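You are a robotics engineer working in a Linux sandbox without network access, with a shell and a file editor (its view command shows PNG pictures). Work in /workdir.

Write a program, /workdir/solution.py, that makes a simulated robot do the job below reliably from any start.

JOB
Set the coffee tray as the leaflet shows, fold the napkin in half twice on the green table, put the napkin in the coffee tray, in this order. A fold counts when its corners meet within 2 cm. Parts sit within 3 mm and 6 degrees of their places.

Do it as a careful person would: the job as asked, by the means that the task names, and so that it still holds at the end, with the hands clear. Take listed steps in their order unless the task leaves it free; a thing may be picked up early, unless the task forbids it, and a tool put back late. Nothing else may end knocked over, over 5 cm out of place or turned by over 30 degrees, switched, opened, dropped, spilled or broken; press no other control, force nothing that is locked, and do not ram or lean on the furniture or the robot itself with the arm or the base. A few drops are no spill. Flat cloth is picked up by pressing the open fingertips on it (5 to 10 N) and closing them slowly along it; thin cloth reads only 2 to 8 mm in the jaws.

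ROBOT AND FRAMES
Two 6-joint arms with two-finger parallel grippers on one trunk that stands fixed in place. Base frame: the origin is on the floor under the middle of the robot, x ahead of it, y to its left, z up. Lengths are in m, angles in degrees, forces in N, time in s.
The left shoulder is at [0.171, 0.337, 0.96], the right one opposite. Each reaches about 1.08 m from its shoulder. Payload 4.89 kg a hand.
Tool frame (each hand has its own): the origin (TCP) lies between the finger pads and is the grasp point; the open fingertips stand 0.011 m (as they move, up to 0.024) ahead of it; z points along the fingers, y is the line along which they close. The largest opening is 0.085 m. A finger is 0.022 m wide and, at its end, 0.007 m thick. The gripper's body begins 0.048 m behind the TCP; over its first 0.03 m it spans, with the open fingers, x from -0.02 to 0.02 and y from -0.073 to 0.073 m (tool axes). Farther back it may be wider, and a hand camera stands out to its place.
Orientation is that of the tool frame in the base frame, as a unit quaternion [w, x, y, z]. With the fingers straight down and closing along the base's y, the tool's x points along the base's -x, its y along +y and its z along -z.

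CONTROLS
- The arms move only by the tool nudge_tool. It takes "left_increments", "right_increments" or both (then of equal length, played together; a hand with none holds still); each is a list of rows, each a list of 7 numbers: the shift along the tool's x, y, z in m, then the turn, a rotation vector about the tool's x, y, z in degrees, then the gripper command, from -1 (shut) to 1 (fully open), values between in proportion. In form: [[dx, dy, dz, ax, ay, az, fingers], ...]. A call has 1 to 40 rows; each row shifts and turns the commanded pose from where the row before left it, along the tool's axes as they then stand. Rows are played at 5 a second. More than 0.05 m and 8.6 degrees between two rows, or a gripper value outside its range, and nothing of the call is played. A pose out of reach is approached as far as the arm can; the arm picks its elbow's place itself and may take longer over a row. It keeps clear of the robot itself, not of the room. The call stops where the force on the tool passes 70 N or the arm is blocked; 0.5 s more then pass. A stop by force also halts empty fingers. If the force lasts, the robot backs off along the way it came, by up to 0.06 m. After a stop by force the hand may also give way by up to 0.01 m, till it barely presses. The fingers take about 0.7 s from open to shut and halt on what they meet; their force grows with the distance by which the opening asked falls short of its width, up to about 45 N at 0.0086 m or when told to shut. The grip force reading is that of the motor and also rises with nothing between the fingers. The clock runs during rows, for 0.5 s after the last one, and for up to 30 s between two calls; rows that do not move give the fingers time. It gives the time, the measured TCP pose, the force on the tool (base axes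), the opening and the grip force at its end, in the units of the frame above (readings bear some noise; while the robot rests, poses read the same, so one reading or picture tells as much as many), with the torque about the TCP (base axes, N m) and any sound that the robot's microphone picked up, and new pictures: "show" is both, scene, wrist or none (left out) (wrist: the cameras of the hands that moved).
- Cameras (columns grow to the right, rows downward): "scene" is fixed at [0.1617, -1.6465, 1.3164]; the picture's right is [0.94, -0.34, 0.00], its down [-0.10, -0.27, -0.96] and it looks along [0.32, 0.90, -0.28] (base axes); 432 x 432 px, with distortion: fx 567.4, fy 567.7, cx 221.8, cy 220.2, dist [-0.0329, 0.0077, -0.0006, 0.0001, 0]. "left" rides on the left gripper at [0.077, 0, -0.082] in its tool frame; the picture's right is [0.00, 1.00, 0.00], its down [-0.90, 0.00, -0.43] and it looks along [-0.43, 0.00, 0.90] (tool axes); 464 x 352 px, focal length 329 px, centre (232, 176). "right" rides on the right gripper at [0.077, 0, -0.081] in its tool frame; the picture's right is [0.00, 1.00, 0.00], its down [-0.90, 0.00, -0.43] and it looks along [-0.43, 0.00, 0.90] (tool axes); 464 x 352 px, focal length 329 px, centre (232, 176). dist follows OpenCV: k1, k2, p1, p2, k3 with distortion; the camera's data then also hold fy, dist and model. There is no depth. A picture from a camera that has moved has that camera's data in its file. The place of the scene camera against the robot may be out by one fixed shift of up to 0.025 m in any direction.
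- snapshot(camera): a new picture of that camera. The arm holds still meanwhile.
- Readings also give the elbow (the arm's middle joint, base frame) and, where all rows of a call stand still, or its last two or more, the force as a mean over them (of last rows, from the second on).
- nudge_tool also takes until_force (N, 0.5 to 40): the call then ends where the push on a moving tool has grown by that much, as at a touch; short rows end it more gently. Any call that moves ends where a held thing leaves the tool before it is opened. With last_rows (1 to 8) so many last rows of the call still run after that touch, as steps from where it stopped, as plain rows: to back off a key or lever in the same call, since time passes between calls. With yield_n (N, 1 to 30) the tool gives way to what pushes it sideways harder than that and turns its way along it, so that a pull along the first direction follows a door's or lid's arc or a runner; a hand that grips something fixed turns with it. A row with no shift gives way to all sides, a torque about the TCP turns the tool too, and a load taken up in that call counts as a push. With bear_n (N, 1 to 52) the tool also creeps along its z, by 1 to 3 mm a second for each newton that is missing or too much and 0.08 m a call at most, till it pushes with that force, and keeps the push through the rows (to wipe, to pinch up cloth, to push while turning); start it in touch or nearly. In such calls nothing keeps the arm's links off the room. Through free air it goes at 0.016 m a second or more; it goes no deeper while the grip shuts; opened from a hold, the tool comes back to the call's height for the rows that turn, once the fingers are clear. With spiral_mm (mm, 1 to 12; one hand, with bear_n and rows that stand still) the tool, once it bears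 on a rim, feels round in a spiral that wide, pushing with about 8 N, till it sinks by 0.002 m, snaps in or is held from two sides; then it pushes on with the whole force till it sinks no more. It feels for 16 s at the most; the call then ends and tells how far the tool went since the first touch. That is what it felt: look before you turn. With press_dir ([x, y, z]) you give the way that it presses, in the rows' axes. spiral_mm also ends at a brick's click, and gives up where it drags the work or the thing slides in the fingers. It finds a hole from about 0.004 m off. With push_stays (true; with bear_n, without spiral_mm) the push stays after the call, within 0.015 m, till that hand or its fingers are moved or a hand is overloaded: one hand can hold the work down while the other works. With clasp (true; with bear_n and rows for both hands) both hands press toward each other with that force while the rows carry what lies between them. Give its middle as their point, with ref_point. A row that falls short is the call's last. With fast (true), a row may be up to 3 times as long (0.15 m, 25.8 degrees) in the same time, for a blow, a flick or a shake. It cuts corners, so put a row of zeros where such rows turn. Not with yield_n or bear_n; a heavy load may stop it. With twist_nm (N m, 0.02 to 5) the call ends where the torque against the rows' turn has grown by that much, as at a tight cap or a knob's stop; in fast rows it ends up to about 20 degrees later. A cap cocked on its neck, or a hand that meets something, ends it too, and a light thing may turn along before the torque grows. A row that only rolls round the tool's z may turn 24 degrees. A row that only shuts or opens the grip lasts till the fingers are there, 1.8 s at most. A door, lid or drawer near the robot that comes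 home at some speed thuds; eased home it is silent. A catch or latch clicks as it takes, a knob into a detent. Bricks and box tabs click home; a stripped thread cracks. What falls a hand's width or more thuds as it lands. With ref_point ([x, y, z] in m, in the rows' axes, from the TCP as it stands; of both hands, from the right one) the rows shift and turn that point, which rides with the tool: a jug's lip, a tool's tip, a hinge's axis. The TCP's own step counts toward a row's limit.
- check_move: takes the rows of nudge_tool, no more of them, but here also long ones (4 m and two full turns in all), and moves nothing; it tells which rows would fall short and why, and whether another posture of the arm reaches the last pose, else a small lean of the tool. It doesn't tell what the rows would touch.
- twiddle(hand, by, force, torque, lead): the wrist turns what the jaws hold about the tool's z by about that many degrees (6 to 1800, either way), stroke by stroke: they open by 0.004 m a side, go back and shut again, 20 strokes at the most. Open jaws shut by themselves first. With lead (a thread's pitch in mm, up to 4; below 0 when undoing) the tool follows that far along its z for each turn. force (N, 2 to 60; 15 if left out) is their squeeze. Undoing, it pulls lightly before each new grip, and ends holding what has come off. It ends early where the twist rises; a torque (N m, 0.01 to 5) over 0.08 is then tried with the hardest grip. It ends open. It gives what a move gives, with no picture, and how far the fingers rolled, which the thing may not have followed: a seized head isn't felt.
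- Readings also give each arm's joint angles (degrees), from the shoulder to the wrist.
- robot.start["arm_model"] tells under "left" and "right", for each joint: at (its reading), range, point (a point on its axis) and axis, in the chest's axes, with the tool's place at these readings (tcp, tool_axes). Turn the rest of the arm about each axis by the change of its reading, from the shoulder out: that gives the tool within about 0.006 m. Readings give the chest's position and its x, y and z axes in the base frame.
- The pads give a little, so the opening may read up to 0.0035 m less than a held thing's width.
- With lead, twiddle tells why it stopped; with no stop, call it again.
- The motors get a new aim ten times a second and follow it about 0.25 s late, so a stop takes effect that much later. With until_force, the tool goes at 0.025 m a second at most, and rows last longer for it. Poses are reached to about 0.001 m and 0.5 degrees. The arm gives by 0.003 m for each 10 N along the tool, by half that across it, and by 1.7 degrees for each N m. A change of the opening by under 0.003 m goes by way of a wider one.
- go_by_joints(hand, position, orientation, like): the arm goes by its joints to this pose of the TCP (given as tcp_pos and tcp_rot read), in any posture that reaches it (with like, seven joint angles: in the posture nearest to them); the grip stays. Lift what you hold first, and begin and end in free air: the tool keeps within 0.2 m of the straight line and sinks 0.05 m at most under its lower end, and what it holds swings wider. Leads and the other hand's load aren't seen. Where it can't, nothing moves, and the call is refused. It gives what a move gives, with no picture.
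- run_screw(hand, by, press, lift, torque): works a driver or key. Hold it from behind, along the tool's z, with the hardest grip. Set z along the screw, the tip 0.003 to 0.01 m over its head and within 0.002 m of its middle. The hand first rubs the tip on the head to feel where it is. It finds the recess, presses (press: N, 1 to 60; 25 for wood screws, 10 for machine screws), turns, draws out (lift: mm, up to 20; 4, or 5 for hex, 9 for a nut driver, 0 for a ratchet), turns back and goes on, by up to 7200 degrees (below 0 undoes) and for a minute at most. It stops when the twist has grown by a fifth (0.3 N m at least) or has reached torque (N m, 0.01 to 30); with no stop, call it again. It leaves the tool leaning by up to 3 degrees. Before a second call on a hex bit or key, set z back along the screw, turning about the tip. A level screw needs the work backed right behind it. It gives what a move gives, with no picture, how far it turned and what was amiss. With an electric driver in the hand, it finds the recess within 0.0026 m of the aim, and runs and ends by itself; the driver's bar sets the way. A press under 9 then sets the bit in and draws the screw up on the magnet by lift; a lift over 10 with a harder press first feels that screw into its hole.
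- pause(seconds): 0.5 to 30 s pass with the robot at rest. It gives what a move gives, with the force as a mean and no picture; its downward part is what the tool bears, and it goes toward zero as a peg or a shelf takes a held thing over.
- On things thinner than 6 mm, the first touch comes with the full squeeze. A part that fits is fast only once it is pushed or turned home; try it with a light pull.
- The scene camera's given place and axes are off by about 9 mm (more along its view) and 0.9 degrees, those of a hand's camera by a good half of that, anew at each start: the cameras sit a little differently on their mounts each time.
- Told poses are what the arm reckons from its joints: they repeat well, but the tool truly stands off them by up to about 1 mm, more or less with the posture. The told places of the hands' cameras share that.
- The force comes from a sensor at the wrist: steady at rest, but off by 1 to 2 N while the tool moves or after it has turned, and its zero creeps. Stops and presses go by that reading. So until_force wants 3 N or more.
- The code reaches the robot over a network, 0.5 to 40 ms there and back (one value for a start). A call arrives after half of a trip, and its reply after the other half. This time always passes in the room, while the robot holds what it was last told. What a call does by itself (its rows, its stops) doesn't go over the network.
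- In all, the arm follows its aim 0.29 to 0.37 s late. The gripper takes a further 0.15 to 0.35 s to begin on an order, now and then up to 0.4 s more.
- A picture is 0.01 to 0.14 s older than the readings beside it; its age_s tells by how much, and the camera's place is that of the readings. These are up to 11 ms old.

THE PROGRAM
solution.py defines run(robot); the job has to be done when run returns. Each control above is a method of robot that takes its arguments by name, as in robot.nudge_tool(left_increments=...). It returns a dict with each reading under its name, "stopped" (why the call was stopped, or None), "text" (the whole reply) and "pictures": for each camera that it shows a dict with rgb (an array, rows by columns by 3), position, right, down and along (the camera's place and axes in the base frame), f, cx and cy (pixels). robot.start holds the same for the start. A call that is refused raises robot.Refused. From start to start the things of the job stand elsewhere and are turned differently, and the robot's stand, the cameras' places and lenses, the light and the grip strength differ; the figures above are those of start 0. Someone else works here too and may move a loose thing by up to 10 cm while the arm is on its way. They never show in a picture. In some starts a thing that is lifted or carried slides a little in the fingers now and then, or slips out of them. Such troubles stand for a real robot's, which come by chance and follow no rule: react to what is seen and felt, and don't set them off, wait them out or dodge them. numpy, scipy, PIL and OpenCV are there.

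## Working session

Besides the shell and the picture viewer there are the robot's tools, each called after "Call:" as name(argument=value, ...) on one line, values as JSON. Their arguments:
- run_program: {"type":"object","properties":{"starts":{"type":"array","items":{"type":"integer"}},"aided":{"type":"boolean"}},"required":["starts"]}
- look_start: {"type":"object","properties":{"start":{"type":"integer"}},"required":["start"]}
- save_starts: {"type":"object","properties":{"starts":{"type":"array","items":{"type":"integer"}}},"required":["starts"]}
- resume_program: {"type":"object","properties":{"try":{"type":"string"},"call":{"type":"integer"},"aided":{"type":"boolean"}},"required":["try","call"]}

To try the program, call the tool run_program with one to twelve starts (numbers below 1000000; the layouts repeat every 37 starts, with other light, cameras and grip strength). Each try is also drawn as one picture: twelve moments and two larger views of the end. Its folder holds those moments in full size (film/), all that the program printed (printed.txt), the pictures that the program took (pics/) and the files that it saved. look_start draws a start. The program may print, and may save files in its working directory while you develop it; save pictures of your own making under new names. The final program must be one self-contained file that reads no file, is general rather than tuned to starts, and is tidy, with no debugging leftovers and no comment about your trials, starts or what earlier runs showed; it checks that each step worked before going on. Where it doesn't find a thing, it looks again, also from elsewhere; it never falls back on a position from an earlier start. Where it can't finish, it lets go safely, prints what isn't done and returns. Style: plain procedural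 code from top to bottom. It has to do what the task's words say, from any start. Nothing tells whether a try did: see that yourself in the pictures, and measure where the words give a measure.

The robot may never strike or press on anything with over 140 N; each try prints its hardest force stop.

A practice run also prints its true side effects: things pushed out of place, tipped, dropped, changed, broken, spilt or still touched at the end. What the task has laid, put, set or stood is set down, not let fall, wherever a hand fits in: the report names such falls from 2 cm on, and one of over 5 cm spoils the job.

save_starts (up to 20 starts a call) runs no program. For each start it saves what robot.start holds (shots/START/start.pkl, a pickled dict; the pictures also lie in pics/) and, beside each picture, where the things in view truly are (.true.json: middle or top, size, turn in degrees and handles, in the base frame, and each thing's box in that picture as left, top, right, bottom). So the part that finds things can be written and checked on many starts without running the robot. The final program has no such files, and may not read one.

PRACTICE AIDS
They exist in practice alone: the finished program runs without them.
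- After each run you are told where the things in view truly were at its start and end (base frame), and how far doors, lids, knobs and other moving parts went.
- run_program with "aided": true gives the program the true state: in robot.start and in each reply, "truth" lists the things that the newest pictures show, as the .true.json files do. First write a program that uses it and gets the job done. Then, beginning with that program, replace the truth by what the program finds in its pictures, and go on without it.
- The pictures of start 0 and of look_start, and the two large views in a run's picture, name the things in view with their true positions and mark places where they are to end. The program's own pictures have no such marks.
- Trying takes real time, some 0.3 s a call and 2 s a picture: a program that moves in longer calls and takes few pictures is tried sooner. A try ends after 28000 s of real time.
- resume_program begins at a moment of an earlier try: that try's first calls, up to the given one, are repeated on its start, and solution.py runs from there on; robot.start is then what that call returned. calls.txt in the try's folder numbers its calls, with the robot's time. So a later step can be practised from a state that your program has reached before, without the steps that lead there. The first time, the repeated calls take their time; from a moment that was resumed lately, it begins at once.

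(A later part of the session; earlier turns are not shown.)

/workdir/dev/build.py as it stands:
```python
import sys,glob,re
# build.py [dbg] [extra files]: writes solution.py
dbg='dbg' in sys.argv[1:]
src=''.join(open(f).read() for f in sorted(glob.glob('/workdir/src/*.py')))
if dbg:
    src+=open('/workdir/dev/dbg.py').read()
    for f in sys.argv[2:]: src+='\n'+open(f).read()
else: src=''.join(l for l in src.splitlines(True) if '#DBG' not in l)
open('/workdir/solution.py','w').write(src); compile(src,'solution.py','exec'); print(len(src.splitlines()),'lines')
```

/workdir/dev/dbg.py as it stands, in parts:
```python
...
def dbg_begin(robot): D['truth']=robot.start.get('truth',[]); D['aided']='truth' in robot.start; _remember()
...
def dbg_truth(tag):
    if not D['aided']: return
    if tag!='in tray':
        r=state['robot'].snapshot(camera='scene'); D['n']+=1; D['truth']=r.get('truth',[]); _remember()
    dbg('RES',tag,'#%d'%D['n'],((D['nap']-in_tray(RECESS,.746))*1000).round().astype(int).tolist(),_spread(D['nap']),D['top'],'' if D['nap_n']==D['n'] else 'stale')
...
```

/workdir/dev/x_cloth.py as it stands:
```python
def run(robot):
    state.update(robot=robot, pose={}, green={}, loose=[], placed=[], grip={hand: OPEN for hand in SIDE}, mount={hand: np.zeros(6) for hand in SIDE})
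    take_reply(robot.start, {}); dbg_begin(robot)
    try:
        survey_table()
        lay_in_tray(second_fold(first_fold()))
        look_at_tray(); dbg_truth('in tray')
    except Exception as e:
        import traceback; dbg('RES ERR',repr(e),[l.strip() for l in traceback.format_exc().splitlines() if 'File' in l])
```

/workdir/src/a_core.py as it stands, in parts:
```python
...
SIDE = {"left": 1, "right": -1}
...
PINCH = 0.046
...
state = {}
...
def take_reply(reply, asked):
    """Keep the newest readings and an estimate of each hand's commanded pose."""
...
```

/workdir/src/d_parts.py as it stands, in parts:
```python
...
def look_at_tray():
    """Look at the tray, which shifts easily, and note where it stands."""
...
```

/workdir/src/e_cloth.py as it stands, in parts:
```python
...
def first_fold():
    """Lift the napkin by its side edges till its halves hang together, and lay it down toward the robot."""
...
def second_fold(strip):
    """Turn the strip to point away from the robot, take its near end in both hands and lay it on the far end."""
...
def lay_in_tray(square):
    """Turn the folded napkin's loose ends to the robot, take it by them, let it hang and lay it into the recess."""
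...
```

```bash
cd /workdir; grep RES runs/053_start154/log.txt | cut -c1-260
```

```text
RES parts [('beaker', [0.768, 0.209]), ('beaker', [0.66, 0.214]), ('beaker', [0.767, 0.452])]
RES fallen carafe [0.608 0.2   0.77 ] [0.6083 0.2067 0.7634] [-0.0604 -0.9982  0.    ] 0.48406276
RES found left beaker [0.6603 0.2145] fit 0.91 plan [0.011 1.081 0.   ] err [0.3, -0.5]
RES    gripped #59 w 0.0475 ([0.6, -0.3, 16.1], 0) 
RES    carried 0.0 #61 w 0.0475 ([-0.3, -0.5, 16.4], 0) 
RES    carried 0.0 #63 w 0.0475 ([0.8, -0.2, 16.8], 1) 
RES    set down #65 w 0.0475 ([1.4, -0.1, 16.7], 0) 
RES parts [('beaker', [0.768, 0.21]), ('beaker', [0.767, 0.453]), ('beaker', [0.614, 0.531])]
RES fallen carafe [0.608 0.2   0.77 ] [0.6095 0.2069 0.7631] [-0.0791 -0.9969  0.    ] 0.51331025
RES righting {'merit': np.float64(0.011285894837462018), 'hand': 'left', 'position': array([0.6097, 0.209 , 0.7711]), 'lead': 0.008799999999999999, 'tilt': np.float64(65.0)}
RES    fallen gripped #96 w 0.0473 ([10.7, 157.9, 8.4], 0) 
RES    stood up #99 w 0.0473 ([-54.4, 0.1, 148.2], 0) 
RES found right carafe [0.6177 0.2103] fit 0.82 plan [ 0.018 48.466  0.   ] err [-0.3, 0.3]
RES    gripped #110 w 0.048 ([0.0, 0.2, 5.0], 0) 
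RES    carried 0.0 #112 w 0.048 ([0.7, 0.3, 4.8], 0) 
RES    carried 0.0 #115 w 0.048 ([0.3, 0.3, 4.9], 0) 
RES    carried 0.0 #117 w 0.048 ([0.2, 0.6, 5.0], 0) 
RES insert carafe 0.3 [0.5, -0.4, 1.5]
RES    seated #119 w 0.048 ([0.6, 0.3, 5.1], 0) [-0.6, -0.4]
RES end carafe ([0.742, -0.222, 0.789], 0, [0.746, 0.832]) [0.759, -0.33, 0.749] -90.0
RES check carafe 0.87 [0.1, 1.9, 0.0]
RES found right beaker [0.7679 0.2112] fit 0.88 plan [ 0.014 41.661 14.   ] err [-0.1, 1.2]
RES    gripped #130 w 0.0475 ([3.7, -0.6, 17.6], 0) 
RES    carried 0.0 #132 w 0.0475 ([3.0, -0.2, 17.5], 0) 
RES    carried 0.0 #134 w 0.0475 ([4.5, 0.8, 17.8], 0) 
RES    carried 0.0 #136 w 0.0475 ([4.2, 0.2, 18.0], 0) 
RES insert beaker 7.0 [1.4, -0.6, -0.5]
RES spiral beaker 0.0 None
RES    seated #139 w 0.0473 ([3.5, -0.7, 17.3], 0) [-4.5, -2.1]
RES end beaker ([0.65, -0.236, 0.774], 0, [0.746, 0.802]) [0.754, -0.33, 0.749] -90.0
RES press beaker 1.1 [0.0, -0.5, 0.7] stopped in row 10 (right hand): the force on the tool changed by as much as was asked; the commanded pose now lies on the row's line, as far along as the tool got
RES end beaker ([0.65, -0.237, 0.774], 0, [0.746, 0.802]) [0.754, -0.33, 0.749] -90.0
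RES check beaker 0.87 [-0.2, -3.5, 0.0]
```

View /workdir/runs/053_start154/film.png

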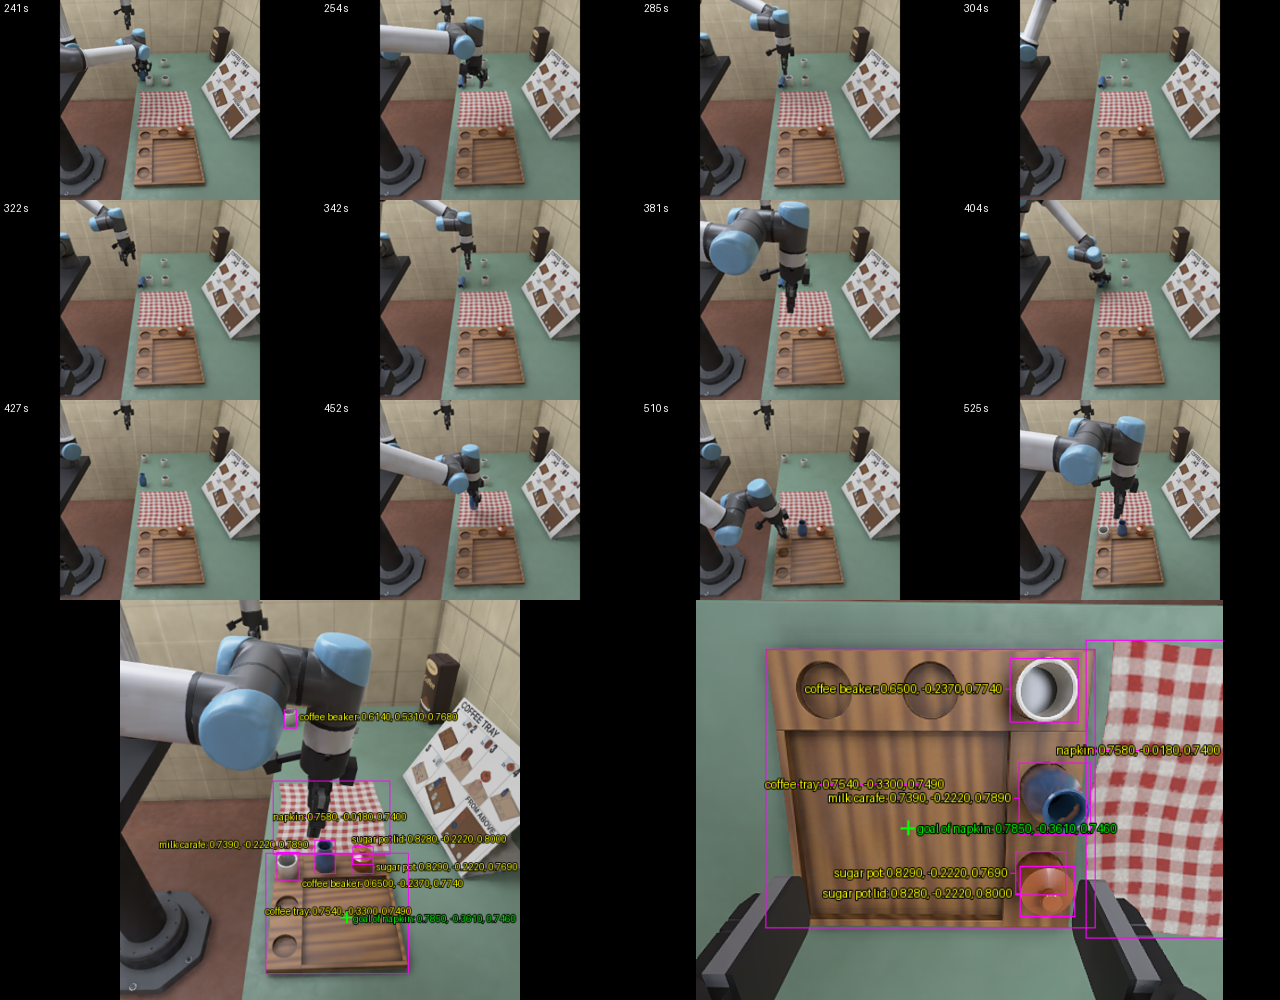

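```bash
cd /workdir; grep "^tray\|calibr\|^survey" runs/053_start154/log.txt | cut -c1-200
cat > dev/x_p151.py <<'E'
def run(robot):
    state.update(robot=robot, pose={}, green={}, loose=[], placed=[], grip={hand: PINCH for hand in SIDE}, mount={hand: np.zeros(6) for hand in SIDE},edge=.585,tray=np.array([.76,-.431,0]))
    take_reply(robot.start, {}); dbg_begin(robot)
    globals()['take_by_sides']=pinch_up
    try:
        lay_in_tray(second_fold(first_fold()))
        look_at_tray(); dbg_truth('in tray')
    except Exception as e:
        import traceback; dbg('RES ERR',repr(e),[l.strip() for l in traceback.format_exc().splitlines() if 'File' in l])
E
python dev/build.py dbg dev/x_cloth.py
```

```text
calibrated 1916 0.11227583704875865 [ 5.8682 -2.6091 -1.7612] [-0.3027 -0.08   -0.6597]
calibrated 1940 0.1029328297509971 [ 3.4972 -0.9708 -3.5709] [-0.5708  0.4328  0.512 ]
survey [ 0.758  -0.3295  0.2045] (array([ 0.7565, -0.0185]), 0.0, array([0.315, 0.309])) 0.576038514266913
tray [ 0.7579 -0.3291  0.2737] 0.9785714285714285
tray [ 0.7533 -0.3289  0.4117] 0.971830985915493
tray [ 0.7535 -0.3288  0.4105] 0.9645390070921985
1623 lines
```

Call:
run_program(starts=[2,4,7,13,17,22,28,34], aided=true)

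```text
start 2: the program ran to its end; ended at 242 s after 113 calls; force stops 0; side effects: none; picture: runs/054_start2/film.png
truly, at the start (base frame, m): coffee beaker middle [0.773, 0.38, 0.768], turned 50.0 degrees; coffee beaker middle [0.731, 0.297, 0.768], turned 147.0 degrees; coffee beaker middle [0.885, 0.443, 0.768], turned -74.0 degrees; sugar pot middle [0.983, 0.382, 0.763], turned -176.0 degrees; sugar pot lid middle [0.85, 0.247, 0.755], turned 75.0 degrees; milk carafe middle [0.776, 0.462, 0.783], turned -116.0 degrees; napkin middle [0.806, 0.041, 0.74], its own corners [[0.644, 0.192, 0.741], [0.655, -0.11, 0.741], [0.958, -0.105, 0.741], [0.947, 0.198, 0.741]], 100% lying open; green table top [0.985, 0.03, 0.74], turned -90.0 degrees; coffee tray top [0.841, -0.311, 0.746], turned -90.0 degrees; coffee tray middle [0.81, -0.28, 0.749], turned -90.0 degrees
truly, at the end (base frame, m): coffee beaker middle [0.773, 0.38, 0.768], turned 50.0 degrees; coffee beaker middle [0.731, 0.297, 0.768], turned 147.0 degrees; coffee beaker middle [0.885, 0.443, 0.768], turned -74.0 degrees; sugar pot middle [0.983, 0.382, 0.763], turned -176.0 degrees; sugar pot lid middle [0.85, 0.247, 0.755], turned 75.0 degrees; milk carafe middle [0.776, 0.462, 0.783], turned -116.0 degrees; napkin middle [0.841, -0.323, 0.749], its own corners [[0.916, -0.389, 0.749], [0.911, -0.391, 0.747], [0.912, -0.393, 0.748], [0.912, -0.393, 0.749]], 27% lying open; green table top [0.985, 0.03, 0.74], turned -90.0 degrees; coffee tray top [0.841, -0.311, 0.746], turned -90.0 degrees; coffee tray middle [0.81, -0.28, 0.749], turned -90.0 degrees

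start 4: the program ran to its end; ended at 252 s after 113 calls; force stops 0; side effects: none; picture: runs/054_start4/film.png
truly, at the start (base frame, m): coffee beaker middle [0.879, 0.397, 0.768], turned 55.0 degrees; coffee beaker middle [0.665, 0.362, 0.768], turned -83.0 degrees; coffee beaker middle [0.697, 0.251, 0.768], turned -93.0 degrees; sugar pot middle [0.786, 0.253, 0.763], turned 154.0 degrees; sugar pot lid middle [0.724, 0.571, 0.755], turned 120.0 degrees; milk carafe middle [0.725, 0.436, 0.783], turned -12.0 degrees; napkin middle [0.768, 0.038, 0.74], its own corners [[0.599, 0.182, 0.741], [0.624, -0.12, 0.741], [0.927, -0.1, 0.741], [0.902, 0.201, 0.741]], 100% lying open; coffee tray top [0.791, -0.311, 0.746], turned -90.0 degrees; coffee tray middle [0.76, -0.28, 0.749], turned -90.0 degrees
truly, at the end (base frame, m): coffee beaker middle [0.879, 0.397, 0.768], turned 55.0 degrees; coffee beaker middle [0.665, 0.362, 0.768], turned -83.0 degrees; coffee beaker middle [0.697, 0.251, 0.768], turned -93.0 degrees; sugar pot middle [0.786, 0.253, 0.763], turned 154.0 degrees; sugar pot lid middle [0.724, 0.571, 0.755], turned 120.0 degrees; milk carafe middle [0.725, 0.436, 0.783], turned -12.0 degrees; napkin middle [0.788, -0.32, 0.75], its own corners [[0.869, -0.384, 0.747], [0.85, -0.395, 0.747], [0.852, -0.397, 0.748], [0.854, -0.391, 0.748]], 29% lying open; green table top [0.935, 0.03, 0.74], turned -90.0 degrees; coffee tray top [0.791, -0.311, 0.746], turned -90.0 degrees; coffee tray middle [0.76, -0.28, 0.749], turned -90.0 degrees

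start 7: the program ran to its end; ended at 257 s after 113 calls; force stops 0; side effects: none; picture: runs/054_start7/film.png
truly, at the start (base frame, m): coffee beaker middle [0.703, 0.231, 0.768], turned 29.0 degrees; coffee beaker middle [1.019, 0.412, 0.768], turned -39.0 degrees; coffee beaker middle [0.695, 0.351, 0.768], turned 103.0 degrees; sugar pot middle [0.831, 0.214, 0.763], turned -68.0 degrees; sugar pot lid middle [0.888, 0.351, 0.755], turned -104.0 degrees; milk carafe middle [0.804, 0.468, 0.783], turned 114.0 degrees; napkin middle [0.837, -0.018, 0.74], its own corners [[0.677, 0.135, 0.741], [0.684, -0.167, 0.741], [0.988, -0.165, 0.741], [0.98, 0.137, 0.741]], 100% lying open; green table top [0.985, -0.02, 0.74], turned -90.0 degrees; coffee tray top [0.841, -0.361, 0.746], turned -90.0 degrees; coffee tray middle [0.81, -0.33, 0.749], turned -90.0 degrees
truly, at the end (base frame, m): coffee beaker middle [0.703, 0.231, 0.768], turned 29.0 degrees; coffee beaker middle [0.695, 0.351, 0.768], turned 103.0 degrees; sugar pot middle [0.831, 0.214, 0.763], turned -68.0 degrees; napkin middle [0.842, -0.364, 0.75], its own corners [[0.919, -0.428, 0.749], [0.911, -0.433, 0.747], [0.913, -0.435, 0.748], [0.917, -0.43, 0.748]], 28% lying open; green table top [0.985, -0.02, 0.74], turned -90.0 degrees; coffee tray top [0.841, -0.361, 0.746], turned -90.0 degrees; coffee tray middle [0.81, -0.33, 0.749], turned -90.0 degrees

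start 13: the program ran to its end; ended at 251 s after 127 calls; force stops 0; side effects: none; picture: runs/054_start13/film.png
truly, at the start (base frame, m): coffee beaker middle [0.805, 0.554, 0.768], turned 17.0 degrees; coffee beaker middle [0.903, 0.3, 0.768], turned 43.0 degrees; coffee beaker middle [0.845, 0.413, 0.768], turned -146.0 degrees; sugar pot middle [0.923, 0.576, 0.763], turned -163.0 degrees; sugar pot lid middle [0.763, 0.245, 0.755], turned 52.0 degrees; milk carafe middle [0.99, 0.397, 0.783], turned -138.0 degrees; napkin middle [0.919, 0.057, 0.74], its own corners [[0.767, 0.219, 0.741], [0.758, -0.083, 0.741], [1.061, -0.098, 0.741], [1.071, 0.204, 0.741]], 100% lying open; green table top [1.035, 0.03, 0.74], turned -90.0 degrees; coffee tray top [0.891, -0.311, 0.746], turned -90.0 degrees; coffee tray middle [0.86, -0.28, 0.749], turned -90.0 degrees
truly, at the end (base frame, m): coffee beaker middle [0.805, 0.554, 0.768], turned 17.0 degrees; coffee beaker middle [0.903, 0.3, 0.768], turned 43.0 degrees; coffee beaker middle [0.845, 0.413, 0.768], turned -146.0 degrees; sugar pot middle [0.923, 0.576, 0.763], turned -163.0 degrees; sugar pot lid middle [0.763, 0.245, 0.755], turned 52.0 degrees; milk carafe middle [0.99, 0.397, 0.783], turned -138.0 degrees; napkin middle [0.892, -0.317, 0.75], its own corners [[0.97, -0.379, 0.749], [0.963, -0.385, 0.747], [0.965, -0.388, 0.748], [0.966, -0.381, 0.748]], 27% lying open; green table top [1.035, 0.03, 0.74], turned -90.0 degrees; coffee tray top [0.891, -0.311, 0.746], turned -90.0 degrees; coffee tray middle [0.86, -0.28, 0.749], turned -90.0 degrees

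start 17: the program ran to its end; ended at 258 s after 114 calls; force stops 0; side effects: none; picture: runs/054_start17/film.png
truly, at the start (base frame, m): coffee beaker middle [0.673, 0.361, 0.768], turned 173.0 degrees; coffee beaker middle [0.914, 0.311, 0.768], turned -24.0 degrees; coffee beaker middle [0.779, 0.413, 0.768], turned 6.0 degrees; sugar pot middle [0.791, 0.557, 0.763], turned -179.0 degrees; sugar pot lid middle [0.697, 0.588, 0.755], turned -37.0 degrees; milk carafe middle [0.781, 0.331, 0.783], turned 75.0 degrees; napkin middle [0.787, 0.087, 0.74], its own corners [[0.627, 0.241, 0.741], [0.633, -0.061, 0.741], [0.937, -0.061, 0.741], [0.931, 0.241, 0.741]], 100% lying open; green table top [0.935, 0.08, 0.74], turned -90.0 degrees; coffee tray top [0.791, -0.261, 0.746], turned -90.0 degrees; coffee tray middle [0.76, -0.23, 0.749], turned -90.0 degrees
truly, at the end (base frame, m): coffee beaker middle [0.673, 0.361, 0.768], turned 173.0 degrees; coffee beaker middle [0.914, 0.311, 0.768], turned -24.0 degrees; coffee beaker middle [0.779, 0.413, 0.768], turned 6.0 degrees; sugar pot middle [0.791, 0.557, 0.763], turned -179.0 degrees; sugar pot lid middle [0.697, 0.588, 0.755], turned -37.0 degrees; milk carafe middle [0.781, 0.331, 0.783], turned 75.0 degrees; napkin middle [0.788, -0.273, 0.749], its own corners [[0.867, -0.336, 0.748], [0.86, -0.34, 0.747], [0.861, -0.342, 0.748], [0.863, -0.339, 0.748]], 28% lying open; green table top [0.935, 0.08, 0.74], turned -90.0 degrees; coffee tray top [0.791, -0.261, 0.746], turned -90.0 degrees; coffee tray middle [0.76, -0.23, 0.749], turned -90.0 degrees

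start 22: the program ran to its end; ended at 240 s after 112 calls; force stops 0; side effects: none; picture: runs/054_start22/film.png
truly, at the start (base frame, m): coffee beaker middle [0.818, 0.241, 0.768], turned -110.0 degrees; coffee beaker middle [0.974, 0.391, 0.768], turned 144.0 degrees; coffee beaker middle [0.782, 0.48, 0.768], turned 55.0 degrees; sugar pot middle [0.676, 0.307, 0.763], turned 29.0 degrees; sugar pot lid middle [0.899, 0.313, 0.755], turned -98.0 degrees; milk carafe middle [0.772, 0.316, 0.783], turned -103.0 degrees; napkin middle [0.84, -0.005, 0.74], its own corners [[0.695, 0.163, 0.741], [0.673, -0.139, 0.741], [0.976, -0.166, 0.741], [0.997, 0.135, 0.741]], 100% lying open; green table top [0.935, -0.02, 0.74], turned -90.0 degrees; coffee tray top [0.791, -0.361, 0.746], turned -90.0 degrees; coffee tray middle [0.76, -0.33, 0.749], turned -90.0 degrees
truly, at the end (base frame, m): coffee beaker middle [0.818, 0.241, 0.768], turned -110.0 degrees; coffee beaker middle [0.974, 0.391, 0.768], turned 144.0 degrees; coffee beaker middle [0.782, 0.48, 0.768], turned 55.0 degrees; sugar pot middle [0.676, 0.307, 0.763], turned 29.0 degrees; sugar pot lid middle [0.899, 0.313, 0.755], turned -98.0 degrees; milk carafe middle [0.772, 0.316, 0.783], turned -103.0 degrees; napkin middle [0.795, -0.364, 0.75], its own corners [[0.865, -0.432, 0.749], [0.862, -0.437, 0.747], [0.863, -0.44, 0.748], [0.863, -0.433, 0.749]], 27% lying open; green table top [0.935, -0.02, 0.74], turned -90.0 degrees; coffee tray top [0.791, -0.361, 0.746], turned -90.0 degrees; coffee tray middle [0.76, -0.33, 0.749], turned -90.0 degrees

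start 28: the program ran to its end; ended at 238 s after 111 calls; force stops 0; side effects: none; picture: runs/054_start28/film.png
truly, at the start (base frame, m): coffee beaker middle [0.758, 0.214, 0.768], turned -87.0 degrees; coffee beaker middle [0.652, 0.226, 0.768], turned -94.0 degrees; coffee beaker middle [0.627, 0.3, 0.768], turned -172.0 degrees; sugar pot middle [0.85, 0.217, 0.763], turned 109.0 degrees; sugar pot lid middle [0.909, 0.333, 0.755], turned 116.0 degrees; milk carafe middle [0.944, 0.426, 0.783], turned 4.0 degrees; napkin middle [0.802, -0.007, 0.74], its own corners [[0.644, 0.149, 0.741], [0.646, -0.153, 0.741], [0.95, -0.157, 0.741], [0.948, 0.146, 0.741]], 100% lying open; green table top [0.935, -0.02, 0.74], turned -90.0 degrees; coffee tray top [0.791, -0.361, 0.746], turned -90.0 degrees; coffee tray middle [0.76, -0.33, 0.749], turned -90.0 degrees
truly, at the end (base frame, m): coffee beaker middle [0.758, 0.214, 0.768], turned -87.0 degrees; coffee beaker middle [0.652, 0.226, 0.768], turned -94.0 degrees; coffee beaker middle [0.627, 0.3, 0.768], turned -172.0 degrees; sugar pot middle [0.85, 0.217, 0.763], turned 109.0 degrees; sugar pot lid middle [0.909, 0.333, 0.755], turned 116.0 degrees; milk carafe middle [0.944, 0.426, 0.783], turned 4.0 degrees; napkin middle [0.787, -0.372, 0.749], its own corners [[0.865, -0.436, 0.748], [0.858, -0.441, 0.747], [0.858, -0.442, 0.748], [0.861, -0.438, 0.748]], 29% lying open; green table top [0.935, -0.02, 0.74], turned -90.0 degrees; coffee tray top [0.791, -0.361, 0.746], turned -90.0 degrees; coffee tray middle [0.76, -0.33, 0.749], turned -90.0 degrees

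start 34: the program ran to its end; ended at 237 s after 113 calls; force stops 0; side effects: none; picture: runs/054_start34/film.png
truly, at the start (base frame, m): coffee beaker middle [0.733, 0.208, 0.768], turned -65.0 degrees; coffee beaker middle [0.744, 0.309, 0.768], turned 134.0 degrees; coffee beaker middle [0.735, 0.441, 0.768], turned -57.0 degrees; sugar pot middle [0.984, 0.287, 0.763], turned -20.0 degrees; sugar pot lid middle [0.944, 0.416, 0.755], turned -73.0 degrees; milk carafe middle [0.609, 0.35, 0.783], turned 8.0 degrees; napkin middle [0.805, -0.016, 0.74], its own corners [[0.639, 0.131, 0.741], [0.658, -0.171, 0.741], [0.962, -0.157, 0.741], [0.942, 0.145, 0.741]], 100% lying open; green table top [0.935, -0.02, 0.74], turned -90.0 degrees; coffee tray top [0.791, -0.361, 0.746], turned -90.0 degrees; coffee tray middle [0.76, -0.33, 0.749], turned -90.0 degrees
truly, at the end (base frame, m): coffee beaker middle [0.733, 0.208, 0.768], turned -65.0 degrees; coffee beaker middle [0.744, 0.309, 0.768], turned 134.0 degrees; coffee beaker middle [0.735, 0.441, 0.768], turned -57.0 degrees; sugar pot middle [0.984, 0.287, 0.763], turned -20.0 degrees; sugar pot lid middle [0.944, 0.416, 0.755], turned -73.0 degrees; milk carafe middle [0.609, 0.35, 0.783], turned 8.0 degrees; napkin middle [0.793, -0.367, 0.75], its own corners [[0.87, -0.431, 0.749], [0.861, -0.437, 0.747], [0.864, -0.438, 0.748], [0.866, -0.433, 0.748]], 27% lying open; green table top [0.935, -0.02, 0.74], turned -90.0 degrees; coffee tray top [0.791, -0.361, 0.746], turned -90.0 degrees; coffee tray middle [0.76, -0.33, 0.749], turned -90.0 degrees
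```

```bash
cd /workdir; for r in 049 054; do for s in 2 4 7 13 17 22 28 34; do echo "== $r $s"; grep -A3 "RES pinch" runs/${r}_start$s/log.txt | grep "RES pinch"; grep "RES" runs/${r}_start$s/log.txt | grep -A1 "RES free" | sed 's/.*true//' | cut -c1-200; grep "RES in tray" runs/${r}_start$s/log.txt | cut -c1-200; done; done
```

```text
== 049 2
RES pinch [0.0019, 0.0019]
RES free [[1, 155, 57], [-4, -147, 57], [4, -153, 60], [14, 148, 62]] 
 ([[212, 200, 1], [214, -103, 1], [215, -109, 1], [211, 194, 2]], 309, 0.759)
RES in tray #107 [[82, -78, 3], [73, -81, 1], [75, -82, 2], [77, -82, 3]] 10 0.769 
== 049 4
RES pinch [0.0017, 0.002]
RES free [[-8, 153, 57], [-1, -149, 57], [19, -157, 60], [18, 140, 85]] 
 ([[231, 196, 1], [230, -107, 1], [233, -114, 1], [220, 186, 2]], 310, 0.764)
RES in tray #109 [[77, -78, 3], [75, -67, 1], [77, -73, 1], [77, -77, 2]] 11 0.778 
== 049 7
RES pinch [0.0019, 0.0019]
RES free [[5, 153, 59], [2, -150, 56], [1, -155, 59], [17, 146, 63]] 
 ([[212, 147, 1], [215, -156, 1], [215, -162, 1], [212, 140, 2]], 309, 0.759)
RES in tray #110 [[84, -73, 2], [74, -78, 1], [76, -80, 2], [82, -74, 2]] 11 0.765 
== 049 13
RES pinch [0.0019, 0.0019]
RES free [[3, 151, 58], [-1, -151, 57], [7, -156, 61], [17, 144, 63]] 
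 ([[165, 217, 1], [169, -86, 1], [170, -92, 1], [166, 210, 2]], 309, 0.759)
RES in tray #118 [[86, -76, 2], [77, -78, 1], [78, -80, 2], [82, -79, 2]] 9 0.766 
== 049 17
RES pinch [0.002, 0.002]
RES free [[1, 156, 57], [-4, -146, 58], [4, -152, 62], [13, 149, 63]] 
 ([[228, 248, 1], [230, -53, 1], [232, -60, 1], [228, 242, 2]], 308, 0.759)
RES in tray #109 [[82, -72, 2], [73, -78, 1], [73, -78, 2], [76, -76, 2]] 11 0.768 
== 049 22
RES pinch [0.002, 0.002]
RES free [[3, 153, 57], [0, -150, 57], [6, -155, 60], [19, 146, 63]] 
 ([[228, 155, 1], [231, -148, 1], [232, -154, 1], [227, 148, 2]], 309, 0.759)
RES in tray #107 [[79, -72, 3], [75, -79, 1], [76, -80, 2], [78, -73, 2]] 9 0.765 
== 049 28
RES pinch [0.0019, 0.0019]
RES free [[-12, 155, 56], [-1, -148, 58], [0, -154, 61], [14, 148, 62]] 
 ([[229, 152, 1], [230, -151, 1], [232, -158, 1], [228, 145, 2]], 310, 0.759)
RES in tray #108 [[82, -73, 2], [74, -79, 1], [75, -81, 2], [77, -76, 2]] 11 0.767 
== 049 34
RES pinch [0.0021, 0.0021]
RES free [[0, 153, 58], [1, -149, 57], [4, -155, 60], [14, 147, 63]] 
 ([[227, 148, 1], [231, -155, 1], [231, -161, 1], [226, 141, 2]], 309, 0.759)
RES in tray #109 [[81, -70, 3], [75, -75, 1], [76, -77, 2], [78, -72, 2]] 9 0.766 
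== 054 2
RES pinch [0.0019, 0.0019]
RES free [[0, 156, 58], [-2, -147, 56], [4, -153, 60], [16, 149, 62]] 
 ([[211, 200, 1], [215, -102, 1], [216, -109, 1], [210, 194, 2]], 309, 0.759)
RES in tray #113 [[74, -76, 3], [69, -78, 1], [70, -80, 2], [70, -80, 3]] 6 0.765 
== 054 4
RES pinch [0.0023, 0.002]
RES free [[-10, 153, 58], [-1, -149, 57], [5, -157, 60], [12, 145, 62]] 
 ([[229, 199, 1], [231, -103, 1], [233, -111, 1], [230, 191, 2]], 310, 0.759)
RES in tray #113 [[80, -74, 1], [61, -85, 1], [63, -87, 2], [65, -81, 2]] 22 0.769 
== 054 7
RES pinch [0.0019, 0.0019]
RES free [[3, 154, 58], [-2, -148, 57], [5, -154, 60], [17, 147, 64]] 
 ([[210, 148, 1], [215, -154, 1], [216, -161, 1], [211, 141, 2]], 309, 0.759)
RES in tray #113 [[77, -69, 3], [69, -74, 1], [71, -76, 2], [75, -71, 2]] 10 0.765 
== 054 13
RES pinch [0.0019, 0.0019]
RES free [[3, 152, 59], [0, -151, 57], [6, -156, 59], [17, 145, 64]] 
 ([[164, 216, 1], [166, -86, 1], [168, -93, 1], [164, 210, 2]], 309, 0.759)
RES in tray #127 [[79, -71, 3], [72, -77, 1], [74, -80, 2], [75, -73, 2]] 10 0.77 
== 054 17
RES pinch [0.002, 0.002]
RES free [[-9, 156, 57], [-2, -146, 58], [-2, -153, 61], [19, 148, 62]] 
 ([[228, 250, 1], [231, -52, 1], [233, -59, 1], [227, 243, 2]], 309, 0.759)
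RES in tray #114 [[76, -73, 2], [69, -77, 1], [70, -79, 2], [72, -76, 2]] 8 0.768 
== 054 22
RES pinch [0.0024, 0.0024]
RES free [[-3, 154, 57], [1, -149, 58], [1, -154, 59], [17, 147, 62]] 
 ([[228, 154, 1], [230, -149, 1], [232, -155, 1], [228, 147, 2]], 309, 0.759)
RES in tray #112 [[73, -71, 3], [70, -76, 1], [71, -79, 2], [71, -72, 3]] 8 0.766 
== 054 28
RES pinch [0.0019, 0.0019]
RES free [[2, 155, 58], [-2, -146, 59], [5, -153, 61], [13, 149, 62]] 
 ([[227, 152, 1], [230, -151, 1], [231, -157, 1], [227, 144, 2]], 309, 0.759)
RES in tray #111 [[76, -74, 2], [69, -79, 1], [69, -80, 2], [72, -76, 2]] 9 0.766 
== 054 34
RES pinch [0.0021, 0.0021]
RES free [[2, 153, 57], [-1, -149, 57], [6, -155, 60], [14, 147, 62]] 
 ([[227, 149, 1], [231, -153, 1], [232, -160, 1], [227, 143, 2]], 309, 0.759)
RES in tray #113 [[77, -71, 3], [68, -77, 1], [71, -78, 2], [73, -73, 2]] 11 0.767 
```

```bash
cd /workdir; grep RES runs/054_start4/log.txt | cut -c1-330; grep -B12 -A3 "RES pinch" runs/054_start4/log.txt | cut -c1-200
```

```text
RES cloth #33 ([[18, 183], [43, -120], [350, -100], [999, 999]], [304, 308, 999, 999]) true ([[23, 182, 1], [48, -120, 1], [351, -100, 1], [326, 201, 1]], 433, 0.743)
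RES cloth #35 ([[17, 184], [42, -120], [349, -100], [325, 204]], [305, 307, 306, 308]) true ([[23, 182, 1], [48, -120, 1], [351, -100, 1], [326, 201, 1]], 433, 0.743)
RES cloth #39 ([[999, 999], [43, -118], [349, -98], [999, 999]], [999, 306, 999, 999]) true ([[23, 182, 1], [48, -120, 1], [351, -100, 1], [326, 201, 1]], 433, 0.743)
RES pinch [0.0023, 0.002]
RES free [[-10, 153, 58], [-1, -149, 57], [5, -157, 60], [12, 145, 62]] 
RES cloth #58 ([[84, 192], [75, -114], [232, -111], [229, 202]], [307, 156, 313, 145]) true ([[229, 199, 1], [231, -103, 1], [233, -111, 1], [230, 191, 2]], 310, 0.759)
RES bear [0.7319 0.0422 0.7541] [-0.5, -1.1, 6.5]
RES cloth #65 ([[5, 140], [5, -8], [279, -14], [276, 143]], [147, 274, 156, 272]) true ([[-30, 135, -9], [270, 139, 1], [278, 140, 1], [-24, 136, -1]], 308, 0.759)
RES at edge [-0.4, 1.1, 0.0] -0.3
RES clamp [0.002, 0.0026] [[-0.8, 1.4, 5.7], [-1.7, 1.2, 9.1]]
RES cloth #73 ([[110, 138], [110, 7], [219, -15], [212, 139]], [131, 112, 154, 102]) true ([[29, 134, 167], [207, 135, 1], [213, 137, 1], [31, 135, 158]], 248, 0.907)
RES apex held 0.021 end 0.7543697070498265 aside 0.0031837003428301647 pitch 15
RES cloth #80 ([[58, 149], [75, -10], [216, -15], [213, 145]], [160, 141, 160, 155]) true ([[210, 143, 3], [209, 135, 1], [215, 136, 2], [212, 138, 2]], 9, 0.774)
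RES bear [0.7169 0.0671 0.7551] [1.5, -0.9, 3.2]
RES cloth #87 ([[23, 141], [25, -8], [186, -9], [194, 140]], [150, 162, 150, 172]) true ([[28, 133, 1], [47, 139, 1], [46, 144, 2], [44, 141, 2]], 21, 0.765)
RES bear [0.6843 0.066  0.7554] [0.5, -1.0, 2.2]
RES cloth #96 ([[5, 104], [5, -61], [120, -64], [117, 93]], [165, 116, 157, 114]) true ([[-19, -68, 2], [-23, -47, -7], [-28, -49, -9], [-28, -52, 0]], 24, 0.765)
RES at edge [-1.1, 4.0, 0.0] -3.5
RES clamp [0.0033] [[-1.6, -0.3, 1.7]]
RES hang #104 [[72, 56, 246], [44, 46, 245], [48, 46, 251], [57, 53, 251]] 30 1.006 
RES laid #107 [[77, -73, 9], [54, -84, 7], [59, -83, 14], [63, -77, 18]] 26 0.772 
RES in tray #113 [[80, -74, 1], [61, -85, 1], [63, -87, 2], [65, -81, 2]] 22 0.769 
  #39 picture right
RES cloth #39 ([[999, 999], [43, -118], [349, -98], [999, 999]], [999, 306, 999, 999]) true ([[23, 182, 1], [48, -120, 1], [351, -100, 1], [326, 201, 1]], 433, 0.743)
  #40 65.0 left [0.7475 0.1795 0.7661] -> [0.7474, 0.1786, 0.7659] [1.8, -0.6, 0.0] 0.0455 0.1 
  #40 65.0 right [ 0.7714 -0.0961  0.7661] -> [0.7711, -0.0952, 0.766] [3.1, -0.7, -6.3] 0.0459 0.1 
  #41 66.7 left [0.7475 0.1792 0.7661] -> [0.7479, 0.1785, 0.7629] [0.8, -0.3, 6.8] 0.0459 0.9 {'bear_n': 5.8}
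  #42 68.5 right [ 0.771  -0.0953  0.7661] -> [0.7715, -0.0954, 0.7629] [1.8, -0.3, 3.6] 0.0465 0.8 {'bear_n': 1.0}
  #43 82.2 left [0.7478 0.1785 0.7629] -> [0.7483, 0.1783, 0.7654] [2.4, -2.0, 5.4] 0.0023 4.4 {'bear_n': 5.8}
  #44 89.3 right [ 0.7715 -0.0953  0.7629] -> [0.7722, -0.0955, 0.7653] [2.8, -0.1, 0.6] 0.002 36.1 {'bear_n': 1.0}
  #45 90.9 left [0.7483 0.1784 0.7679] -> [0.7485, 0.1782, 0.7655] [1.7, -0.9, 2.7] 0.0023 5.0 
  #45 90.9 right [ 0.7722 -0.0955  0.7678] -> [0.7714, -0.0955, 0.7654] [3.4, -1.1, -2.6] 0.002 36.7 
  #46 92.8 left [0.7485 0.1782 0.7775] -> [0.7473, 0.1787, 0.7769] [1.9, -0.7, 0.0] 0.0023 4.6 
  #46 92.8 right [ 0.7714 -0.0955  0.7774] -> [0.7714, -0.0952, 0.7754] [2.5, -0.4, -6.8] 0.002 37.1 
RES pinch [0.0023, 0.002]
  #47 94.8 left [0.7481 0.1784 0.8973] -> [0.7476, 0.1785, 0.8965] [2.0, -1.0, -0.3] 0.0023 4.2 
  #47 94.8 right [ 0.7714 -0.0952  0.8954] -> [0.7711, -0.0953, 0.8956] [2.6, -1.3, -6.1] 0.002 36.8 
  #48 97.5 left [0.8521 0.1815 0.9536] -> [0.8517, 0.1814, 0.9538] [1.5, 0.0, -0.5] 0.0023 4.8 
```

```bash
cd /workdir; ls runs/054_start4/pics | tail -32 | tr '\n' ' '; cat dev/t41.py; sed -n '/#73 picture/,/#96 picture/p' runs/054_start4/log.txt | cut -c1-180
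```

```text
040_right.json 040_right.png 043_right.json 043_right.png 047_left.json 047_left.png 048_right.json 048_right.png 062_scene.json 062_scene.png 074_right.json 074_right.png 082_right.json 082_right.png 092_left.json 092_left.png 093_right.json 093_right.png 101_right.json 101_right.png 110_right.json 110_right.png 112_right.json 112_right.png 120_right.json 120_right.png 130_scene.json 130_scene.png 133_scene.json 133_scene.png 139_right.json 139_right.png exec(open('/workdir/dev/off.py').read())
# t41.py back run...: rectified napkin in the n-th last hand picture
ims=[]; back=int(sys.argv[1])
for run in sorted(sum((glob.glob('runs/%s_start*'%a) for a in sys.argv[2:]),[])):
    reset()
    fs=sorted([f for f in glob.glob(run+'/pics/*.png') if 'scene' not in f],key=lambda f:int(f.split('/')[-1].split('_')[0]))
    v=vw(fs[-back]); b=napkin_box([v])
    if b is None: continue
    plan = grid(b[0], 0.1, CLOTH_Z+.004+.006*(back==1), 0.00067)
    im=np.uint8(sample(v,v['rgb'],plan))[...,::-1].copy()
    cv2.line(im,(5,292),(35,292),(0,255,255),3)
    cv2.putText(im,run.split('start')[1],(3,18),0,.6,(0,255,0),2); ims.append(im)
sheet(ims,6)
  #73 picture right
RES cloth #73 ([[110, 138], [110, 7], [219, -15], [212, 139]], [131, 112, 154, 102]) true ([[29, 134, 167], [207, 135, 1], [213, 137, 1], [31, 135, 158]], 248, 0.907)
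RES apex held 0.021 end 0.7543697070498265 aside 0.0031837003428301647 pitch 15
  #74 163.3 left [0.7603 0.1274 0.7793] -> [0.7599, 0.1272, 0.7799] [-1.2, 1.6, 1.6] 0.002 36.7 
  #74 163.3 right [0.7673 0.0081 0.7793] -> [0.7669, 0.0092, 0.7796] [-3.9, 1.2, 7.1] 0.0023 13.7 
  #75 165.7 left [0.7602 0.1273 0.7795] -> [0.7607, 0.1267, 0.7794] [-0.8, 2.0, -0.4] 0.0175 0.0 
  #75 165.7 right [0.7672 0.0085 0.7794] -> [0.7669, 0.0092, 0.7797] [-3.8, 0.9, 7.5] 0.0175 0.0 
  #76 167.4 left [0.7844 0.1271 0.8115] -> [0.7837, 0.1271, 0.8105] [-1.0, 1.7, -0.4] 0.0175 0.0 
  #76 167.4 right [0.7911 0.0087 0.8115] -> [0.791, 0.0094, 0.8113] [-3.3, 1.2, 6.7] 0.0175 0.0 
  #77 168.8 left [0.7841 0.1271 0.9011] -> [0.7845, 0.1267, 0.9016] [-1.0, 1.9, -0.3] 0.0175 0.0 
  #77 168.8 right [0.7911 0.009  0.9014] -> [0.7915, 0.0096, 0.9013] [-3.8, 0.2, 6.9] 0.0175 0.1 
  #78 172.1 left [0.5  0.62 1.  ] -> [0.5004, 0.6196, 1.0004] [0.2, -0.2, -0.6] 0.0851 0.1 
  #79 175.2 right [0.6999 0.0642 0.9555] -> [0.6993, 0.064, 0.9557] [0.4, -0.2, -0.5] 0.0851 0.1 
  #80 picture right
RES cloth #80 ([[58, 149], [75, -10], [216, -15], [213, 145]], [160, 141, 160, 155]) true ([[210, 143, 3], [209, 135, 1], [215, 136, 2], [212, 138, 2]], 9, 0.774)
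  #81 178.6 right [0.7165 0.0675 0.8125] -> [0.7163, 0.0668, 0.8126] [1.8, -0.4, -3.5] 0.0805 0.1 
  #82 180.2 right [0.7165 0.0675 0.7605] -> [0.7169, 0.0671, 0.7611] [2.3, -0.5, -2.8] 0.0805 0.0 
  #83 182.5 right [0.7167 0.0673 0.7607] -> [0.7169, 0.0671, 0.7551] [1.5, -0.9, 3.2] 0.0809 2.3 {'bear_n': 2.5}
RES bear [0.7169 0.0671 0.7551] [1.5, -0.9, 3.2]
  #84 187.2 right [0.6865 0.0675 0.7551] -> [0.6868, 0.0671, 0.755] [0.0, -0.3, 9.5] 0.0809 2.3 
  #85 188.6 right [0.6866 0.0673 0.8151] -> [0.6859, 0.0671, 0.8115] [-1.4, 1.3, 3.2] 0.0805 0.0 
  #86 191.1 right [0.6828 0.0675 0.9555] -> [0.6844, 0.068, 0.956] [0.4, 0.5, -0.3] 0.0832 0.2 
  #87 picture right
RES cloth #87 ([[23, 141], [25, -8], [186, -9], [194, 140]], [150, 162, 150, 172]) true ([[28, 133, 1], [47, 139, 1], [46, 144, 2], [44, 141, 2]], 21, 0.765)
  #88 193.6 right [ 0.723  -0.2588  1.0109] -> [0.7228, -0.2592, 1.0099] [0.6, 0.0, 0.1] 0.0832 0.0 
  #89 picture right
tray [ 0.7578 -0.2785  0.0176] 1.0
  #90 196.8 right [0.6833 0.066  0.8125] -> [0.6836, 0.066, 0.8118] [1.8, -0.4, -3.7] 0.0805 0.1 
  #91 198.4 right [0.6833 0.066  0.7605] -> [0.684, 0.0661, 0.7608] [1.3, -0.9, -2.9] 0.0805 0.1 
  #92 200.7 right [0.6836 0.066  0.7606] -> [0.6843, 0.066, 0.7554] [0.5, -1.0, 2.2] 0.0809 1.7 {'bear_n': 2.3}
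RES bear [0.6843 0.066  0.7554] [0.5, -1.0, 2.2]
  #93 205.7 right [0.6218 0.0145 0.7554] -> [0.6218, 0.0154, 0.7555] [-0.6, 1.8, 9.9] 0.0809 1.8 
  #94 207.0 right [0.6218 0.0148 0.8154] -> [0.6213, 0.0146, 0.812] [-0.7, 0.3, 3.4] 0.0805 0.1 
  #95 209.5 right [0.6738 0.0145 0.9962] -> [0.6728, 0.015, 0.9962] [0.7, -0.4, -0.7] 0.0832 0.1 
  #96 picture right
```

```bash
cd /workdir; python - <<'E'
import cv2,numpy as np
ims=[cv2.imread(f'runs/054_start4/pics/{n}_right.png') for n in ('101','110','120','139')]
cv2.imwrite('dev/m.png',cv2.resize(np.vstack([np.hstack(ims[:2]),np.hstack(ims[2:])]),None,fx=1.4,fy=1.4,interpolation=cv2.INTER_CUBIC))
E
for r in runs/049_* runs/054_*; do echo $r $(grep "RES cloth" $r/log.txt | tail -3 | sed 's/.*\]\], \([0-9]*, [0-9.]*\))$/\1 |/') $(grep "RES in tray" $r/log.txt | awk '{print $(NF-1),$NF}') $(grep -A1 "RES bear" $r/log.txt | grep "#" | tail -2 | sed 's/.*-> \[[^]]*\] //' | awk '{print $1,$2,$3}') "z" $(grep "RES bear" $r/log.txt | tail -2 | awk '{print $5}'); done
```

```text
runs/049_start13 8, 0.771 | 9, 0.764 | 13, 0.764 | 9 0.766 [-0.3, -0.5, 6.9] [0.4, 0.9, 6.1] z 0.7547] 0.7544]
runs/049_start17 7, 0.768 | 7, 0.759 | 10, 0.759 | 11 0.768 [1.6, -0.5, 5.9] [1.3, 0.1, 5.5] z 0.7564] 0.7561]
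runs/049_start2 7, 0.767 | 7, 0.764 | 10, 0.762 | 10 0.769 [-1.2, 0.1, 5.9] [-0.6, 0.5, 5.9] z 0.7551] 0.7551]
runs/049_start20 7, 0.776 | 9, 0.774 | 12, 0.774 | 12 0.772 [0.2, -0.4, 3.3] [0.2, 1.4, 7.5] z 0.7559] 0.7555]
runs/049_start22 5, 0.777 | 5, 0.771 | 10, 0.77 | 9 0.765 [0.2, 1.1, 6.5] [-0.1, 1.5, 8.4] z 0.7543] 0.7542]
runs/049_start28 7, 0.771 | 7, 0.765 | 10, 0.764 | 11 0.767 [3.9, 1.0, 5.6] [3.7, 2.4, 8.0] z 0.7545] 0.755
runs/049_start31 10, 0.77 | 10, 0.77 | 10, 0.77 | 12 0.767 [1.1, 0.0, 8.9] [1.8, 1.8, 10.3] z 0.7555] 0.7554]
runs/049_start33 5, 0.771 | 6, 0.769 | 10, 0.769 | 7 0.767 [2.3, 0.6, 3.5] [2.5, 0.7, 4.4] z 0.7548] 0.7549]
runs/049_start34 6, 0.774 | 7, 0.77 | 8, 0.769 | 9 0.766 [1.8, 0.7, 2.1] [1.2, 2.2, 2.7] z 0.7552] 0.755
runs/049_start35 8, 0.773 | 8, 0.768 | 11, 0.767 | 11 0.768 [1.2, -1.4, 3.8] [1.4, -0.8, 5.3] z 0.756 0.7557]
runs/049_start4 19, 0.784 | 18, 0.771 | 17, 0.771 | 11 0.778 [-0.6, 1.3, 9.3] [-1.2, 1.5, 9.3] z 0.7552] 0.7551]
runs/049_start7 9, 0.773 | 9, 0.769 | 12, 0.768 | 11 0.765 [-0.3, 0.2, 6.2] [-0.5, 1.1, 6.4] z 0.7552] 0.7552]
runs/054_start13 6, 0.771 | 10, 0.771 | 11, 0.77 | 10 0.77 [0.6, 0.1, 4.9] [1.1, 0.6, 5.9] z 0.7544] 0.7548]
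runs/054_start17 7, 0.768 | 7, 0.763 | 8, 0.763 | 8 0.768 [1.6, -0.8, 6.0] [1.3, 0.3, 6.9] z 0.7562] 0.7563]
runs/054_start2 7, 0.771 | 7, 0.767 | 10, 0.765 | 6 0.765 [-1.6, 0.0, 6.1] [-0.9, 0.4, 7.1] z 0.7553] 0.7548]
runs/054_start22 5, 0.773 | 5, 0.77 | 7, 0.77 | 8 0.766 [0.0, 0.5, 8.7] [0.3, 1.1, 7.7] z 0.7547] 0.7544]
runs/054_start28 6, 0.77 | 7, 0.767 | 9, 0.766 | 9 0.766 [3.4, 1.0, 5.9] [2.6, 1.8, 5.8] z 0.7542] 0.7544]
runs/054_start34 7, 0.773 | 7, 0.769 | 10, 0.769 | 11 0.767 [0.6, 1.0, 2.6] [0.7, 1.6, 2.0] z 0.7549] 0.7548]
runs/054_start4 9, 0.774 | 21, 0.765 | 24, 0.765 | 22 0.769 [0.0, -0.3, 9.5] [-0.6, 1.8, 9.9] z 0.7551] 0.7554]
runs/054_start7 7, 0.773 | 7, 0.768 | 9, 0.767 | 10 0.765 [-0.1, 0.4, 6.7] [0.0, 0.8, 6.1] z 0.7554] 0.7553]
```

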